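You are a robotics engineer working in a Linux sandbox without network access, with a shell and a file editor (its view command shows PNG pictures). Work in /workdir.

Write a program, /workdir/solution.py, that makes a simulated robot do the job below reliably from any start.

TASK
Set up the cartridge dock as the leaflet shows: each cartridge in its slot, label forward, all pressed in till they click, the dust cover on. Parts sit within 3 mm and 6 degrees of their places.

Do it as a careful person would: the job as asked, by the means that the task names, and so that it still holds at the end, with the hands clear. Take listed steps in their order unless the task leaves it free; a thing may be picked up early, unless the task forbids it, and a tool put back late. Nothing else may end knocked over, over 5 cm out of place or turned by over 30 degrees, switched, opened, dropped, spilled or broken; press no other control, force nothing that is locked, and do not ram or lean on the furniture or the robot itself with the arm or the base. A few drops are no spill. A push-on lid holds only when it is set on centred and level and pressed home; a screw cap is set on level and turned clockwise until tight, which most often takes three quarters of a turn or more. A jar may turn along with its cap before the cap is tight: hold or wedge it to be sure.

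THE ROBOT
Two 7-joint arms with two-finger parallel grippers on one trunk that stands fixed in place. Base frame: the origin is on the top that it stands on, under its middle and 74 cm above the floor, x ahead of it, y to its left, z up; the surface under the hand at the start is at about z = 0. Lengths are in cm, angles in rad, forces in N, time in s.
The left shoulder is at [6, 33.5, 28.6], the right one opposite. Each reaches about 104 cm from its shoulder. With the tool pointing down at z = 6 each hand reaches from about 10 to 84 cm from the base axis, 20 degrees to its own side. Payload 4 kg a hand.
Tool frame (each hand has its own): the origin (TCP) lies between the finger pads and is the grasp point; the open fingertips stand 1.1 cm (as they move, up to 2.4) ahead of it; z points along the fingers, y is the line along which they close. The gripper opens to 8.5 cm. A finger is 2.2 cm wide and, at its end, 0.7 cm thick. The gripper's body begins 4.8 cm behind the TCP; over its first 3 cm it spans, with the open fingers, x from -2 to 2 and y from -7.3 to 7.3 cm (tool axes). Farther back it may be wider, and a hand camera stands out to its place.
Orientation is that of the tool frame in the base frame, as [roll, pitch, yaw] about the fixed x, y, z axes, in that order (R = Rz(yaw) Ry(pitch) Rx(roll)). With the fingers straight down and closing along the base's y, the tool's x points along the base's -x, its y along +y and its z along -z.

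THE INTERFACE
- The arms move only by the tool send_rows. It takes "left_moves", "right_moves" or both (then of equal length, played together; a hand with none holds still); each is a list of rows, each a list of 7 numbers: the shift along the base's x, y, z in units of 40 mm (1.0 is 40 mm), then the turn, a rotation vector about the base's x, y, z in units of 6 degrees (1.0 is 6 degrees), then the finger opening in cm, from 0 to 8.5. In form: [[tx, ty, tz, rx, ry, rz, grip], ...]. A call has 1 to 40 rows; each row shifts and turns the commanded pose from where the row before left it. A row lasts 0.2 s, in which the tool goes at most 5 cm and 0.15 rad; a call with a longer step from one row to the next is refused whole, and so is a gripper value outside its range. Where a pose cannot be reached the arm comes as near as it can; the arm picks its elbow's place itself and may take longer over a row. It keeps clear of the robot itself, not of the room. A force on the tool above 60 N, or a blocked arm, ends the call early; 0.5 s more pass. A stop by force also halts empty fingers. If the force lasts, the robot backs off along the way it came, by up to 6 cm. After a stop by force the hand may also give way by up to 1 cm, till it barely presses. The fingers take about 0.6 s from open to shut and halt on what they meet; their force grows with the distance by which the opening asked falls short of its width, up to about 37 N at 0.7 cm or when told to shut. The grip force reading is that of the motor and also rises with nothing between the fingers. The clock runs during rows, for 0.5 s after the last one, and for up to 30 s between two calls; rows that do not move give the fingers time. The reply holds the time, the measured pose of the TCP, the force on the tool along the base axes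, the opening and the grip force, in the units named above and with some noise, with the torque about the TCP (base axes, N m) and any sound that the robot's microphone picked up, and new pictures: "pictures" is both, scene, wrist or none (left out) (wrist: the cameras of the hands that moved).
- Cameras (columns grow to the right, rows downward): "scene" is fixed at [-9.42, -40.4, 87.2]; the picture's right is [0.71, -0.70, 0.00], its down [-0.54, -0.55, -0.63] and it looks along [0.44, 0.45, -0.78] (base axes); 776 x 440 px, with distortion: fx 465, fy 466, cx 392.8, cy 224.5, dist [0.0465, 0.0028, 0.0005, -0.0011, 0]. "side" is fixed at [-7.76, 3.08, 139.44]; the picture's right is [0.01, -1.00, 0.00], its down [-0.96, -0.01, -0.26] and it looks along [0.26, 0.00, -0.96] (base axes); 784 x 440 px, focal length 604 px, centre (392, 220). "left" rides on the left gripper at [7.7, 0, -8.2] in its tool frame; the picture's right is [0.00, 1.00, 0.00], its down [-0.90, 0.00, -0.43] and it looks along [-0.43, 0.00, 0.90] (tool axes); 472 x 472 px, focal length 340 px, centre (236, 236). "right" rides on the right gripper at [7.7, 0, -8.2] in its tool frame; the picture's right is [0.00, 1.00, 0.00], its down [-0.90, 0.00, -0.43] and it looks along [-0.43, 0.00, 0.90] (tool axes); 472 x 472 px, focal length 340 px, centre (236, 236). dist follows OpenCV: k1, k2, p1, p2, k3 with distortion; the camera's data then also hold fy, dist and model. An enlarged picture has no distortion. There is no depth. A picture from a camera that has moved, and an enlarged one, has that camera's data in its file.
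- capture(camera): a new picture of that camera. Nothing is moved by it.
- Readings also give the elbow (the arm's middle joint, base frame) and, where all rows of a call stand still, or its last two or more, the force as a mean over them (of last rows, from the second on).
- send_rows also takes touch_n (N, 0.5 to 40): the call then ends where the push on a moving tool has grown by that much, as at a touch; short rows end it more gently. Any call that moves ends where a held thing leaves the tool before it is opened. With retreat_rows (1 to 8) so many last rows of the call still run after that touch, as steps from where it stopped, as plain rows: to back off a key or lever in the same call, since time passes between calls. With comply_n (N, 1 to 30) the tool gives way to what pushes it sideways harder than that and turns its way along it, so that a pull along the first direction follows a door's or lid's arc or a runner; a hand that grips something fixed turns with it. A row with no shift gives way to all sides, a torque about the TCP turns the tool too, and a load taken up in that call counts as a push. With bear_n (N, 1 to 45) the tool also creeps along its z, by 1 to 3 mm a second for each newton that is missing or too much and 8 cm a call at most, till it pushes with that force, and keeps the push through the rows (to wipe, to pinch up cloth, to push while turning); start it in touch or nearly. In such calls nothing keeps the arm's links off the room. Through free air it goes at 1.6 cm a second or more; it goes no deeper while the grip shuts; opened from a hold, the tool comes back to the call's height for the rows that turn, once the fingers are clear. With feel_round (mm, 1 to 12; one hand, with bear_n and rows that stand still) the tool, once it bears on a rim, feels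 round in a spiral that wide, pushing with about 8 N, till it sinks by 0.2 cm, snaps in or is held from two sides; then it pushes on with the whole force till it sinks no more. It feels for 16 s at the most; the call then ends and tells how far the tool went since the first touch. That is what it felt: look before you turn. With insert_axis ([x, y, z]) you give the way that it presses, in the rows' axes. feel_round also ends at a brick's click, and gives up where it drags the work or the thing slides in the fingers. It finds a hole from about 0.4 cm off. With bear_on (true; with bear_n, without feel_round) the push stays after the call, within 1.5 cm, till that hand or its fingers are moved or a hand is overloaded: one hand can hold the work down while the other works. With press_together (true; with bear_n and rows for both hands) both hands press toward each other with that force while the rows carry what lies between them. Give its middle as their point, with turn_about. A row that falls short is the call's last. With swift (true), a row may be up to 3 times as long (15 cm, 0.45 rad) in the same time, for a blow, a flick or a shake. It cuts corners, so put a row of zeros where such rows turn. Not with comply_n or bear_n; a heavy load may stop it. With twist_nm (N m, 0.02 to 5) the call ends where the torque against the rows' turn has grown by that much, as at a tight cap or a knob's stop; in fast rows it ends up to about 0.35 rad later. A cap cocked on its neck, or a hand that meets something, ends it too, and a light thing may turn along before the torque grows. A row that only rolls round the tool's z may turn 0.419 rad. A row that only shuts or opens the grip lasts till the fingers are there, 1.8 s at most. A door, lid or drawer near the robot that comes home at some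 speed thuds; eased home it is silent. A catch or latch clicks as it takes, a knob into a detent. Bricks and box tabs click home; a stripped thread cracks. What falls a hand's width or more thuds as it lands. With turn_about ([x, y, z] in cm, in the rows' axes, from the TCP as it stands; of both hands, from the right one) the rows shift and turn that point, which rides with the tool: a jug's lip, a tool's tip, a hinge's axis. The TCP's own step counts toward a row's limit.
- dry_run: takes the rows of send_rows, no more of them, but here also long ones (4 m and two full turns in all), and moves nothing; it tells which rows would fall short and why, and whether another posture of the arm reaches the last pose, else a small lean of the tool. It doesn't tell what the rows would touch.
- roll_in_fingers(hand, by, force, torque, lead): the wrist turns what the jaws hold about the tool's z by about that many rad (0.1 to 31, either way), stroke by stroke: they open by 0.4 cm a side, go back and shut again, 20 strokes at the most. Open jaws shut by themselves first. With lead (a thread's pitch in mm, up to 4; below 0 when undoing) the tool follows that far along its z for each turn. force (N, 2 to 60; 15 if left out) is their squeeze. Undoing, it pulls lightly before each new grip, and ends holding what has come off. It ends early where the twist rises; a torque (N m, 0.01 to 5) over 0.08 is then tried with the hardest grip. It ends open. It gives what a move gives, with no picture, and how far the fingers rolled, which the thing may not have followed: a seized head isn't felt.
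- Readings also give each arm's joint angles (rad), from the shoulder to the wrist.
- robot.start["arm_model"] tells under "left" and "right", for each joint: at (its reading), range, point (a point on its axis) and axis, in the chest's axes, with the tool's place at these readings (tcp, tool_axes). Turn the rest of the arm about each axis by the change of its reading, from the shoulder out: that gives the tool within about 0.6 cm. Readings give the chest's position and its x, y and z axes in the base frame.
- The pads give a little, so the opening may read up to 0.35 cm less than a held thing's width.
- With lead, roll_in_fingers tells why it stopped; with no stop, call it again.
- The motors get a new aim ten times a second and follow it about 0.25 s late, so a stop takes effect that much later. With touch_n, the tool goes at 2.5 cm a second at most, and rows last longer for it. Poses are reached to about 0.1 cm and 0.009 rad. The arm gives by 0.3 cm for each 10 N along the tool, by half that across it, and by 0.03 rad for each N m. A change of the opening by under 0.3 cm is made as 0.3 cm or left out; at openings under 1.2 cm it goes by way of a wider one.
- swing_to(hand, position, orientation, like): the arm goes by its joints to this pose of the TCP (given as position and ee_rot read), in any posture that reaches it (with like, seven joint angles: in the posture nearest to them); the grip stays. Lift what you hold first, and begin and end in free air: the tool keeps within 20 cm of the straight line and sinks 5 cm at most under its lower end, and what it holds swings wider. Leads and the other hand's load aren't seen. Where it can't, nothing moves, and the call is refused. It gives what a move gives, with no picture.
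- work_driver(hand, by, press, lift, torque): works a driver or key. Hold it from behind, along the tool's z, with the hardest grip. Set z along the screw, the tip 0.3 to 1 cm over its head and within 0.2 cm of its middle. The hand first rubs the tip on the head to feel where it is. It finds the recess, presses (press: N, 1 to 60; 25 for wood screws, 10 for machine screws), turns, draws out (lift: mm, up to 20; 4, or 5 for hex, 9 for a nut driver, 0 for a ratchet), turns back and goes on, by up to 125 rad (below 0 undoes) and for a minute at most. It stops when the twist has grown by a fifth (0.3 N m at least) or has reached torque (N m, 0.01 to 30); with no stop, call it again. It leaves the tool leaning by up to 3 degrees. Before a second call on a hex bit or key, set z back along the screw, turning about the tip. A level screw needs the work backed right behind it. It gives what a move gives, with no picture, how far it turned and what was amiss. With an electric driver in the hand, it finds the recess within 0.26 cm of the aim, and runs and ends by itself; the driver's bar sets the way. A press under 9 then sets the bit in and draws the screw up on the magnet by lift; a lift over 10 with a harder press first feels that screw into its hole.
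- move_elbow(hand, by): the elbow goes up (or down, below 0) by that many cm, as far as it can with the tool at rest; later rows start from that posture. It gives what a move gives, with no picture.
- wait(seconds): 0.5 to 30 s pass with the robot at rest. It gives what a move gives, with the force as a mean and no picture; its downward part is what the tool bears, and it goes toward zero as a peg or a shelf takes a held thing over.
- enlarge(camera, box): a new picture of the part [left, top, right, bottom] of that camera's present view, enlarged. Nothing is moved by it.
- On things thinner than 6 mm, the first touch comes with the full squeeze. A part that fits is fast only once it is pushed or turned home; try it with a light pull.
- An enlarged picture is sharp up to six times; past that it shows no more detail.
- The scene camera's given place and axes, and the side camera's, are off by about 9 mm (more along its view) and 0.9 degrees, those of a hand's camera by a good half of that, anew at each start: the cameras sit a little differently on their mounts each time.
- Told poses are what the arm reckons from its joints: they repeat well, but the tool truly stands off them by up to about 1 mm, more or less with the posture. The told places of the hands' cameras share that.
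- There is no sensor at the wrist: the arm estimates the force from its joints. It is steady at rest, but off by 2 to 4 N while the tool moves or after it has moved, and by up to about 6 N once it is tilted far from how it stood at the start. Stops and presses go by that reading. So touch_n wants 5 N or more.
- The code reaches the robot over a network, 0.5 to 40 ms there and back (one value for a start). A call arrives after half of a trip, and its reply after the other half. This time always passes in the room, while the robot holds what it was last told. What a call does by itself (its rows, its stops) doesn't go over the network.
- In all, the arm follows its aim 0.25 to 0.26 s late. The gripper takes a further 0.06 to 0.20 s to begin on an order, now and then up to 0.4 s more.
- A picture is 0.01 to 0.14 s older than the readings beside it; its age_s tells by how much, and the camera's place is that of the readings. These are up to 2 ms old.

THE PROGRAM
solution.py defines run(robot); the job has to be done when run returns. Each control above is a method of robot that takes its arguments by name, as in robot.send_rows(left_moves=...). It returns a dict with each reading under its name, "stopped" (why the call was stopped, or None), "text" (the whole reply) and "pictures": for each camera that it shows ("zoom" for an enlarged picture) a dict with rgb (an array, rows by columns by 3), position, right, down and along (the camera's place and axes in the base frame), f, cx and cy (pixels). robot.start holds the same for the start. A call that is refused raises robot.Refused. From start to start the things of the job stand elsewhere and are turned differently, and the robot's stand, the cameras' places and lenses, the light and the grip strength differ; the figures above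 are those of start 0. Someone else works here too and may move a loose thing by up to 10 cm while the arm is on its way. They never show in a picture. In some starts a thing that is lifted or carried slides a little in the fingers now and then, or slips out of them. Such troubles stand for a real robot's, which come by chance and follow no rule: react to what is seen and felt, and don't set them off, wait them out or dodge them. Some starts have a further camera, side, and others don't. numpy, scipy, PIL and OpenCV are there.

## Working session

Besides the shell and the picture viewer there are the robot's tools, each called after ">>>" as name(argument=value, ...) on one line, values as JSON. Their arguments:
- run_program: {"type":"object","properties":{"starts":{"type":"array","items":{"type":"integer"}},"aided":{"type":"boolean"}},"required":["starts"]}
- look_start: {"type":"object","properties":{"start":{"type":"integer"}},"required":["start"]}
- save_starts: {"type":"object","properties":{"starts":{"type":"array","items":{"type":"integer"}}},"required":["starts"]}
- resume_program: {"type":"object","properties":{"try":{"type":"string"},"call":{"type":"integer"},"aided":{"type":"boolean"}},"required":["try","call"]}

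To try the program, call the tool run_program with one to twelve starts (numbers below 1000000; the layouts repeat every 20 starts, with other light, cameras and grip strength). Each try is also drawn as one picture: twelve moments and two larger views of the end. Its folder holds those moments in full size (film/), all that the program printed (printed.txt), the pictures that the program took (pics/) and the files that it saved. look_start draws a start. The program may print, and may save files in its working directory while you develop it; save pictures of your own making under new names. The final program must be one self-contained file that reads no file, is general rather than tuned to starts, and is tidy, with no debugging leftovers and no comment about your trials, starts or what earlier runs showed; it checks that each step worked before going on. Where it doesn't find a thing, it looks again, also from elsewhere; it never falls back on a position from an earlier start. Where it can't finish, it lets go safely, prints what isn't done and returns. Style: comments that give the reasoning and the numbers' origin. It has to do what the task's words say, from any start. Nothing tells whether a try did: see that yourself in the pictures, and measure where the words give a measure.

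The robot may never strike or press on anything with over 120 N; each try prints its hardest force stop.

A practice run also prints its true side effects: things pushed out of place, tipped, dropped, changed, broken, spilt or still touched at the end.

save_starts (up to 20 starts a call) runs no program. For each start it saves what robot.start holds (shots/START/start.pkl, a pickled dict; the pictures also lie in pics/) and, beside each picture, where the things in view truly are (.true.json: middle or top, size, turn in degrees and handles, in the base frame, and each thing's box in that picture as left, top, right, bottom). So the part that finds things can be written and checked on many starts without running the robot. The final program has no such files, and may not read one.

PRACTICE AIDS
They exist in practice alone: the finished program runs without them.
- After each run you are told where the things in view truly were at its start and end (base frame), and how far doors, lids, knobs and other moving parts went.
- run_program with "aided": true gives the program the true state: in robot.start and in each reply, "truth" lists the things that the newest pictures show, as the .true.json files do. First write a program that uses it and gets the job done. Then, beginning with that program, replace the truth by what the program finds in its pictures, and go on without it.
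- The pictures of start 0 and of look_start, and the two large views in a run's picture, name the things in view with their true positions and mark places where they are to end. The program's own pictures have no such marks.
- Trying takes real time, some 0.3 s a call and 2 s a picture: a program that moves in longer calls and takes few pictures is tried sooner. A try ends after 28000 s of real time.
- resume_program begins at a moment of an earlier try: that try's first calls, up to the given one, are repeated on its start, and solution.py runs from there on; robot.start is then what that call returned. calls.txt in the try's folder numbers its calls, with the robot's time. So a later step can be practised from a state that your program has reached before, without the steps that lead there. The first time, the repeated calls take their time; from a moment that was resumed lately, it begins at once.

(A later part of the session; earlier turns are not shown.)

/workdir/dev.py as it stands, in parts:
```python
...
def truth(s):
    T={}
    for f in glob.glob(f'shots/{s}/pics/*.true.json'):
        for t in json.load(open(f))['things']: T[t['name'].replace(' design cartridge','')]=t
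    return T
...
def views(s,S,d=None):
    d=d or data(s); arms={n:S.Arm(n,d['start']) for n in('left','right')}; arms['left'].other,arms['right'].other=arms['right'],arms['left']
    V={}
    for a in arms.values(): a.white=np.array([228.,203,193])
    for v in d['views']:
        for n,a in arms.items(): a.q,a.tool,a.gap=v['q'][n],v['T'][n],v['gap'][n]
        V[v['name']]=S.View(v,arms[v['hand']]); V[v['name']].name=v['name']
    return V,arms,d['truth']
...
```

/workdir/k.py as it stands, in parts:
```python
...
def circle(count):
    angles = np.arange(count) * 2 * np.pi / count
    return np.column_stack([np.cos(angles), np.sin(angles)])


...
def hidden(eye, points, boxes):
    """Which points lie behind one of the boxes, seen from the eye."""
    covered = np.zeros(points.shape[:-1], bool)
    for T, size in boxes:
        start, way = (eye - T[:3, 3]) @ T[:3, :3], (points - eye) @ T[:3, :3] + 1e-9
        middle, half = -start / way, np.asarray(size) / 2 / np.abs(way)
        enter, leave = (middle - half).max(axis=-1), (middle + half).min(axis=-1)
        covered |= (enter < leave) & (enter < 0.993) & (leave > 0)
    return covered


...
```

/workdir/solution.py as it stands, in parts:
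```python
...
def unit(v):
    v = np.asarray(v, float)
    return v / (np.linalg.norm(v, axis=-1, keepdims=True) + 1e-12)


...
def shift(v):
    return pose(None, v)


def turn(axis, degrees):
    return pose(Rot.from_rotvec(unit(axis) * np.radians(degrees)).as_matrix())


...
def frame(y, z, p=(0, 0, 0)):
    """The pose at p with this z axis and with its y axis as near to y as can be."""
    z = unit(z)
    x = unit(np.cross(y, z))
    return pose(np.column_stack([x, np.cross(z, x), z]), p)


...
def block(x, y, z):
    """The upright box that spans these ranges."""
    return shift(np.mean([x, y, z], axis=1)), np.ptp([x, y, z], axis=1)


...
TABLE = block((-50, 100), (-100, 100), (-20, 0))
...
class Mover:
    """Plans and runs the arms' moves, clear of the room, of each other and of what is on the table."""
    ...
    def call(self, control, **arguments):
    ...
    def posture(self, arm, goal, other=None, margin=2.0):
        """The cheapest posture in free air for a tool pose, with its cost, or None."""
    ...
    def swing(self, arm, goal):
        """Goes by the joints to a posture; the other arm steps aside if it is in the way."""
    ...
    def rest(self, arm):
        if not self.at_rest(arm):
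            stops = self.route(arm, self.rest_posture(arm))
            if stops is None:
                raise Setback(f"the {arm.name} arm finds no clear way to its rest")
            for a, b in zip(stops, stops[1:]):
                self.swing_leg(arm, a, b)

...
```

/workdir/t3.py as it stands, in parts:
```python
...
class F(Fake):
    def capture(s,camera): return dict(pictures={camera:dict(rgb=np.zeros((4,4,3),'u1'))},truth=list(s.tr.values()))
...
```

```bash
cd /workdir && sed -i 's/    covered = np.zeros(points.shape\[:-1\], bool)/    covered = np.zeros((points - eye).shape[:-1], bool)/' src/50_views.py && cat src/*.py > k.py && time python c2.py
```

```text
20 [-0.08  0.05] [array([-0.04, -0.09]), array([0.04, 0.09])] [0.94 0.96 0.94 0.95 0.96 0.95] board [-0.16  0.02] leaf [-9.2  0.4]
    7 ['pur [-0.13, -0.06, -0.22] t-7 y-1', 'yel [-0.04, 0.12, 0.09] t4 y0', 'gre [-0.12, 0.03, -0.16] t-2 y1', 'red [-0.06, 0.07, -0.11] t-3 y0', 'blu [-0.03, 0.02, -0.05] t-0 y1', 'ora [1.16, 0.22, 0.69] t-34 y-87', 'lin [-0.3, 0.01, -0.84] t26 y1', 'kno [0.07, 0.08, 0.11] t2 y0', 'dus [-0.11, -0.02, -0.51] t2 y0'] [1.1 5.9 0.8 0.7]
21 [-0.04 -0.03] [array([ 0.06, -0.03]), array([-0.06,  0.03])] [0.95 0.95 0.95 0.95 0.95 0.95] board [-0.12  0.05] leaf [-9.1  0.2]
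    7 ['pur [-0.22, -0.06, -0.27] t0 y-1', 'yel [-0.05, -0.04, -0.11] t-0 y0', 'gre LOST', 'red LOST', 'blu [-0.06, -0.02, -0.16] t-0 y0', 'ora LOST', 'lin [-0.06, -0.04, 1.26] t178 y1', 'kno [-0.04, -0.04, -0.04] t3 y0', 'dus [-0.28, -0.21, -0.16] t6 y-2'] [1.2 8.8 0.8 0.6]
22 [0.01 0.01] [array([0.  , 0.07]), array([-0.  , -0.07])] [0.96 0.96 0.95 0.95 0.96 0.95] board [-0.05 -0.07] leaf [-9.1  0.3]
    6 ['pur [0.07, 0.05, -0.15] t-1 y1', 'yel [0.0, 0.02, 0.0] t-1 y0', 'gre [0.03, -0.04, 0.0] t-10 y-1', 'red [0.86, 0.61, 0.3] t2 y89', 'blu [-0.08, 0.13, -0.25] t2 y-1', 'ora [-0.02, -0.01, -0.1] t2 y-0', 'lin [0.1, 0.0, 1.42] t178 y1', 'kno [0.03, -0.02, -0.07] t2 y0', 'dus [0.01, 0.01, -0.63] t1 y-0'] [1.  6.9 0.7 1.1]
23 [0.   0.01] [array([-0.01, -0.04]), array([0.01, 0.03])] [0.96 0.96 0.95 0.95 0.95 0.95] board [-0.05 -0.01] leaf [-9.1  0.2]
    7 ['pur [0.04, 0.57, 0.18] t-5 y3', 'yel [-0.08, 0.05, -0.08] t0 y-0', 'gre [0.02, -0.0, -0.04] t-1 y-0', 'red [0.13, 0.08, 0.05] t-0 y0', 'blu [0.01, 0.03, -0.12] t3 y0', 'ora LOST', 'lin [-0.52, 0.25, -0.61] t36 y-87', 'kno [-0.02, 0.01, -0.0] t4 y0', 'dus LOST'] [1.  5.4 0.8 1.3]
24 [-0.01  0.01] [array([ 0.05, -0.01]), array([-0.05,  0.01])] [0.96 0.95 0.95 0.95 0.96 0.95] board [-0.07  0.08] leaf [-9.  -0.5]
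    6 ['pur [-0.02, 0.07, -0.2] t2 y-0', 'yel [-0.04, -0.02, -0.03] t1 y-0', 'gre [0.01, 0.08, -0.32] t-2 y0', 'red [40.04, 1.37, 5.23] t-7 y14', 'blu [0.17, -0.11, 1.42] t13 y0', 'ora [0.37, -0.08, 0.58] t7 y2', 'lin [-0.91, 0.2, -1.24] t36 y-84', 'kno [0.0, 0.01, -0.03] t4 y0', 'dus [0.01, 0.03, -0.69] t1 y0'] [1.  4.7 0.8 0.8]
25 [-0.04 -0.04] [array([-0.  , -0.09]), array([0.  , 0.09])] [0.95 0.95 0.95 0.95 0.94 0.95] board [-0.11 -0.04] leaf [-9.2  0.2]
    6 ['pur [-0.05, -0.0, -0.13] t2 y-0', 'yel [-0.08, -0.04, -0.07] t1 y-0', 'gre [0.09, -0.02, 0.29] t9 y0', 'red [0.01, 0.02, -0.07] t-0 y0', 'blu [0.01, 0.06, 0.04] t0 y-0', 'ora [-0.3, 0.04, -0.31] t-12 y-2', 'lin [-0.14, -0.19, 0.06] t37 y86', 'kno [10.82, 29.21, 1.07] t60 y0', 'dus [-0.03, -0.06, -0.54] t2 y-0'] [1.  7.3 0.8 1.1]
26 [-0.09 -0.  ] [array([ 0.05, -0.06]), array([-0.05,  0.06])] [0.95 0.95 0.95 0.95 0.96 0.95] board [-0.17 -0.02] leaf [-9.2  0.3]
    6 ['pur [-0.04, -0.13, -0.28] t-7 y-3', 'yel [-0.13, 0.01, -0.02] t-0 y-0', 'gre [-0.15, -0.15, 0.1] t-12 y-1', 'red LOST', 'blu [-0.46, -0.02, -0.76] t-1 y-0', 'ora [-0.16, -0.02, -0.07] t7 y0', 'lin LOST', 'kno [-0.11, -0.04, 0.05] t12 y0', 'dus [-0.07, -0.06, -0.54] t2 y-0'] [1.  7.3 0.7 0.6]
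27 [ 0.01 -0.  ] [array([-0.06, -0.05]), array([0.06, 0.05])] [0.95 0.96 0.94 0.95 0.95 0.95] board [-0.05 -0.01] leaf [-9.1  0.4]
    7 ['pur LOST', 'yel [0.08, 0.05, 0.28] t0 y0', 'gre [0.01, -0.03, -0.04] t6 y1', 'red [-0.03, -0.01, -0.09] t3 y-0', 'blu [-0.05, 0.04, -0.22] t3 y-0', 'ora LOST', 'lin [0.12, 0.02, 1.44] t178 y1', 'kno [4.05, 57.33, 0.23] t46 y0', 'dus [-0.09, -0.02, -0.45] t3 y0'] [1.  6.1 0.8 1. ]
28 [-0.03  0.02] [array([ 0.04, -0.01]), array([-0.04,  0.01])] [0.95 0.95 0.95 0.95 0.96 0.95] board [-0.08  0.03] leaf [-9.2  0.3]
    6 ['pur [-0.02, 0.07, 0.03] t1 y-0', 'yel [0.79, 0.6, 0.13] t-1 y89', 'gre LOST', 'red [0.41, 0.4, -0.8] t-7 y87', 'blu [-0.2, -0.02, -0.19] t4 y-4', 'ora [-0.1, 0.02, -0.09] t1 y1', 'lin [0.04, 0.06, 1.4] t178 y1', 'kno [-0.06, 0.04, -0.02] t-0 y0', 'dus [0.19, 0.04, -0.56] t4 y-0'] [1.  7.  0.7 1.2]
29 [-0.02 -0.05] [array([-0.05, -0.02]), array([0.05, 0.02])] [0.95 0.96 0.87 0.89 0.96 0.88] board [-0.09 -0.14] leaf [-9.3  0.2]
    6 ['pur [-0.06, -0.1, -0.07] t-1 y-0', 'yel [-0.05, 0.02, 0.05] t2 y-0', 'gre [0.11, -0.01, -0.32] t0 y1', 'red LOST', 'blu [-0.1, -0.08, -0.26] t-0 y0', 'ora [0.01, -0.01, 0.07] t-13 y-3', 'lin [-0.64, -0.11, -1.62] t29 y2', 'kno [-0.07, -0.03, -0.27] t3 y0', 'dus [-0.06, -0.03, -0.75] t0 y-1'] [1.  4.9 0.8 0.7]
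real	1m31.515s
user	1m32.888s
sys	0m1.301s
```

View /workdir/tmp/m.png

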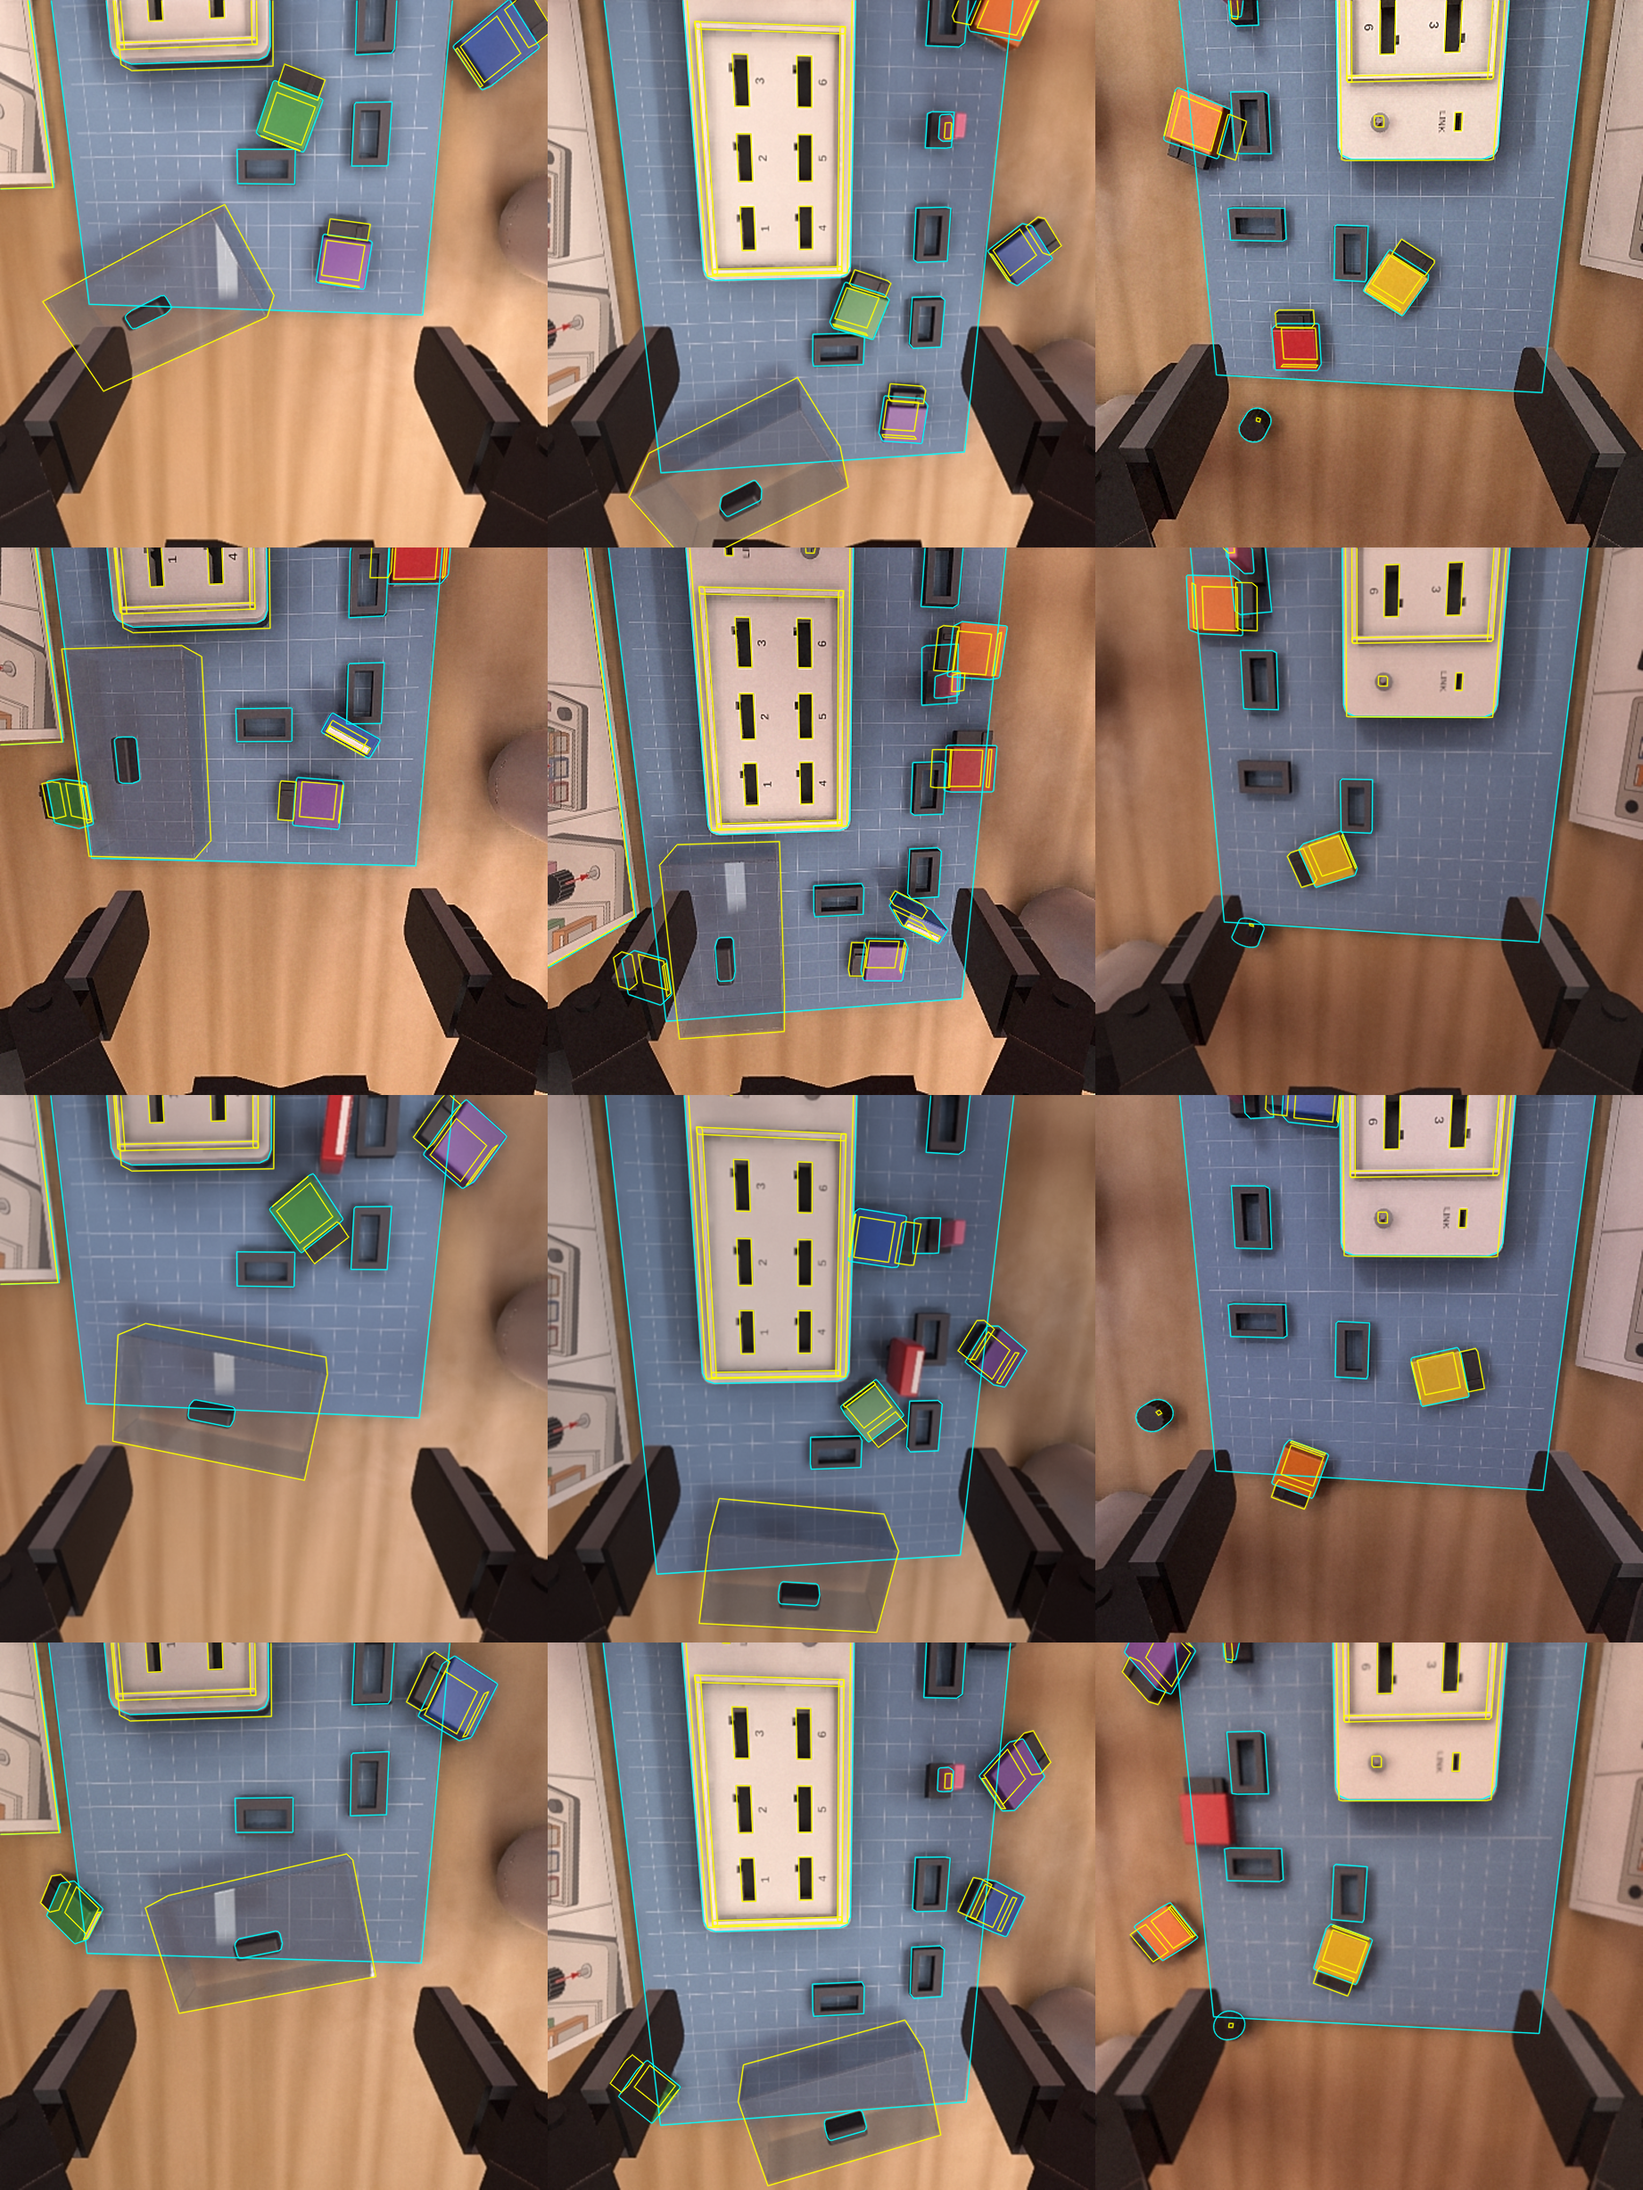

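```bash
cd /workdir && ls runs && ls runs/00[1-6]*/pics | head -60 && cat exphead.py | head -70 && python - <<'E'
from dev import *
for s in (2,9,6,13):
    T=truth(s)
    print(s,{k:(t['centre'],t['yaw'],t['tilt']) for k,t in T.items() if 'leaf' not in k and 'board' not in k})
print({k:t['size'] for k,t in T.items()})
E
```

```text
002_start0
003_start0
004_start0
005_start0
006_start0
007_start0
008_start0
009_start0
010_start20
010_start21
010_start22
010_start23
010_start24
010_start25
010_start26
010_start27
010_start28
010_start29
runs/002_start0/pics:
000_left.json
000_left.png
000_right.json
000_right.png
000_scene.json
000_scene.png
000_side.json
000_side.png
002_left.json
002_left.png
003_zoom.json
003_zoom.png
004_zoom.json
004_zoom.png
005_zoom.json
005_zoom.png
006_zoom.json
006_zoom.png
008_left.json
008_left.png
009_zoom.json
009_zoom.png
010_zoom.json
010_zoom.png
012_left.json
012_left.png
013_zoom.json
013_zoom.png
016_left.json
016_left.png
017_zoom.json
017_zoom.png
019_left.json
019_left.png
020_zoom.json
020_zoom.png
022_left.json
022_left.png
023_zoom.json
023_zoom.png
026_zoom.json
026_zoom.png

runs/003_start0/pics:
000_left.json
000_left.png
000_right.json
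000_right.png
000_scene.json
000_scene.png
000_side.json
000_side.png
003_left.json
003_left.png
004_zoom.json
004_zoom.png
005_zoom.json
005_zoom.png
009_left.json

import pickle,time
T0=time.time()
np.set_printoptions(precision=2,suppress=True,linewidth=170)
def extra(o): return [l for l in o['text'].split('\n') if not l.startswith(('left_','right_','chest','time_s')) and 'allow' not in l]
def say(n,a,o): print(n,'t',o['time_s'],a.tool[:3,3],'F',a.force,'M',o[a.name+'_moment'],'gap',a.gap,extra(o),'real',round(time.time()-T0))
def snap(m,a,name,box=None):
    p=dict(m.robot.capture(camera=a.name)['pictures'][a.name] if box is None else m.robot.enlarge(camera=a.name,box=box)['pictures']['zoom'])
    p.update(hand=a.name,T={k.name:k.tool for k in m.arms},gap={k.name:k.gap for k in m.arms})
    cv2.imwrite(name+'.png',p['rgb'][:,:,::-1]); pickle.dump(p,open(name+'.pkl','wb'))
def run(robot):
    print([k for k in robot.start])
    for k,v in MODEL0.items(): robot.start.setdefault(k,v)
    boxes=[TABLE,block((16,49),(-25,41),(0,5.6)),(shift([57,8,13.3])@turn(Y,27),(1,42,30)),block((30,49),(30,48),(0,7.7))]
    m=Mover(robot,lambda:boxes); L,R=m.arms
2 {'dust cover': ([41.0, 30.5, 4.3], -90.0, 0), 'purple': ([26.4, 34.8, 1.7], -95.0, 90), 'yellow': ([27.3, -17.5, 1.7], 111.0, 90), 'green': ([50.1, 35.1, 1.3], -88.0, 73), 'red': ([18.3, 14.5, 1.7], 180.0, 90), 'blue': ([23.5, 28.7, 3.7], 152.0, 0), 'orange': ([19.3, 5.0, 1.7], -93.0, 90), 'link stick': ([22.0, 8.0, 3.2], -90.0, 0), 'selector knob': ([19.2, -25.8, 1.5], -141.0, 30), 'cartridge dock': ([36.0, 8.0, 3.2], -90.0, 0)}
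9 {'dust cover': ([30.6, 37.8, 4.3], -166.0, 0), 'purple': ([14.9, 7.1, 1.3], 134.0, 81), 'yellow': ([29.8, -18.3, 1.7], 162.0, 90), 'green': ([49.3, 36.2, 1.5], -126.0, 76), 'red': ([18.3, -4.9, 1.7], 0.0, 90), 'blue': ([16.3, 19.1, 1.7], -114.0, 104), 'orange': ([12.0, -16.6, 0.8], 125.0, 90), 'link stick': ([22.0, 8.0, 3.2], -90.0, 0), 'selector knob': ([18.3, -25.8, 1.5], 2.0, 31), 'cartridge dock': ([36.0, 8.0, 3.2], -90.0, 0)}
6 {'dust cover': ([34.3, 39.2, 4.3], -9.0, 0), 'purple': ([15.9, 18.4, 1.6], -122.0, 101), 'yellow': ([38.9, -14.0, 1.7], -75.0, 90), 'green': ([26.9, 24.3, 1.7], 39.0, 90), 'red': ([25.3, 18.7, 3.7], -95.0, 0), 'blue': ([27.0, 8.4, 1.7], 83.0, 90), 'orange': ([25.2, -24.5, 1.7], 161.0, 90), 'link stick': ([22.0, 8.0, 3.2], -90.0, 0), 'selector knob': ([10.7, -19.2, 0.9], 16.0, 0), 'cartridge dock': ([36.0, 8.0, 3.2], -90.0, 0)}
13 {'dust cover': ([41.0, 25.5, 4.3], -90.0, 0), 'purple': ([13.8, -1.9, 1.1], 101.0, 76), 'yellow': ([27.6, -6.4, 1.7], -5.0, 90), 'green': ([31.2, 28.8, 1.7], -177.0, 90), 'red': ([25.2, 28.5, 1.7], 166.0, 90), 'blue': ([19.4, 0.2, 1.7], 35.0, 90), 'orange': ([25.0, -25.2, 1.7], -114.0, 90), 'link stick': ([22.0, 3.0, 3.2], -90.0, 0), 'selector knob': ([22.9, -33.5, 0.9], 68.0, 0), 'cartridge dock': ([36.0, 3.0, 3.2], -90.0, 0)}
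{'dust cover': [17.0, 9.6, 6.8], 'purple': [4.2, 1.6, 5.6], 'yellow': [4.2, 1.6, 5.6], 'green': [4.2, 1.6, 5.6], 'red': [4.2, 1.6, 5.6], 'blue': [4.2, 1.6, 5.6], 'orange': [4.2, 1.6, 5.6], 'link stick': [1.8, 0.9, 4.6], 'selector knob': [2.8, 2.8, 1.8], 'dock leaflet': [42.0, 19.3, 26.5], 'cartridge dock': [24.0, 12.0, 4.6], 'blue project board': [66.0, 32.0, 2.0]}
```

```bash
cd /workdir && cat > coll.py <<'E'

import pickle,time
GAZE = shift([7.7, 0, -8.2]) @ turn(Y, -11.5) @ turn(Z, 90)
def run(robot):
    boxes=[TABLE,block((8,50),(-45,52),(0,7.8)),(shift([57,8,13.3])@turn(Y,27),(1,80,30))]
    m=Mover(robot,lambda:boxes); L,R=m.arms
    truth={}; views=[]
    def snap(a,name,box=None):
        if box is None: m.call('wait',seconds=.5)
        o=robot.capture(camera=a.name) if box is None else robot.enlarge(camera=a.name,box=box)
        p=dict(o['pictures'][a.name if box is None else 'zoom'])
        tr=o.get('truth',[]); tr=tr['things'] if isinstance(tr,dict) else tr
        for t in tr: truth[t['name'].replace(' design cartridge','')]=t
        p['rgb']=cv2.imencode('.png',p['rgb'])[1]
        p.update(name=name,hand=a.name,q={k.name:k.q for k in m.arms},T={k.name:k.tool for k in m.arms},gap={k.name:k.gap for k in m.arms})
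        views.append(p)
    def save(): pickle.dump(dict(views=views,truth=truth,start={k:v for k,v in robot.start.items() if k!='pictures'}),open('data.pkl','wb'))
    def point(a,target,along,dist,rights):
        along=unit(along); c=[]
        for r in rights:
            T=frame(np.cross(along,r),along,np.array(target)-dist*along)@np.linalg.inv(GAZE)
            if (p:=m.posture(a,T)): c.append((p[1],p[0],r))
        return min(c,key=lambda x:x[0],default=None)
    def look(a,target,along,dist,rights,name):
        c=point(a,target,along,dist,rights)
        if not c: print('no view',name); return
        m.swing(a,c[1]); snap(a,name); return c[2]
    for a in (L,R):
        m.rest(a.other); s=a.side
        for i,(y,ax) in enumerate(((35,.2),(23,-.2),(11,.2),(0,-.2))):
            r=look(a,(30,3+s*y,0),(ax,0,-1),38,(X,-X),f'survey_{a.name}{i}')
        d=np.array(truth['cartridge dock']['centre'])+[0,1,1.1]
        r=look(a,d,(0,0,-1),20,(X,-X),f'cal_{a.name}0')
        look(a,d,(.5,0,-1),20,(Y,-Y),f'cal_{a.name}1')
        look(a,d,(0,0,-1),20,(-r,),f'cal_{a.name}2')
    t=truth['dock leaflet']; boxes[2]=(shift([57,t['centre'][1],13.3])@turn(Y,27),(1,42,30))
    ring=np.pad(circle(8),((0,0),(0,1)))
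    names='purple yellow green red blue orange'.split()+['link stick','selector knob','dust cover']
    zoom=abs(truth['green']['centre'][0]-50.1)<.15 and truth['blue']['centre'][2]>3
    for n in sorted(names,key=lambda n:truth[n]['centre'][1]):
        c=np.array(truth[n]['centre'])+Z*(2.7*(n=='dust cover')); a=L if c[1]>0 else R
        m.rest(a.other); left=list(ring); k=0; t0=time.time()
        while k<3 and left:
            opts=[(p[0],i,p[1]) for i,d in enumerate(left) if (p:=point(a,c,.45*d-Z,23,ring[::2]))]
            if not opts: break
            _,i,q=min(opts); d=left[i]; left=[e for e in left if e@d<.5]
            try: m.swing(a,q)
            except Setback as e: print(e); continue
            snap(a,f'insp_{n}{k}')
            if zoom and n in('link stick','selector knob','dust cover','blue'): snap(a,f'zoom_{n}{k}',[176,91,296,211])
            k+=1
        if k<3: print(n,k)
    save(); print(m.call('wait',seconds=.5)['time_s'],time.process_time())
E
cat src/*.py coll.py > solution.py
```

```text
(no output)
```

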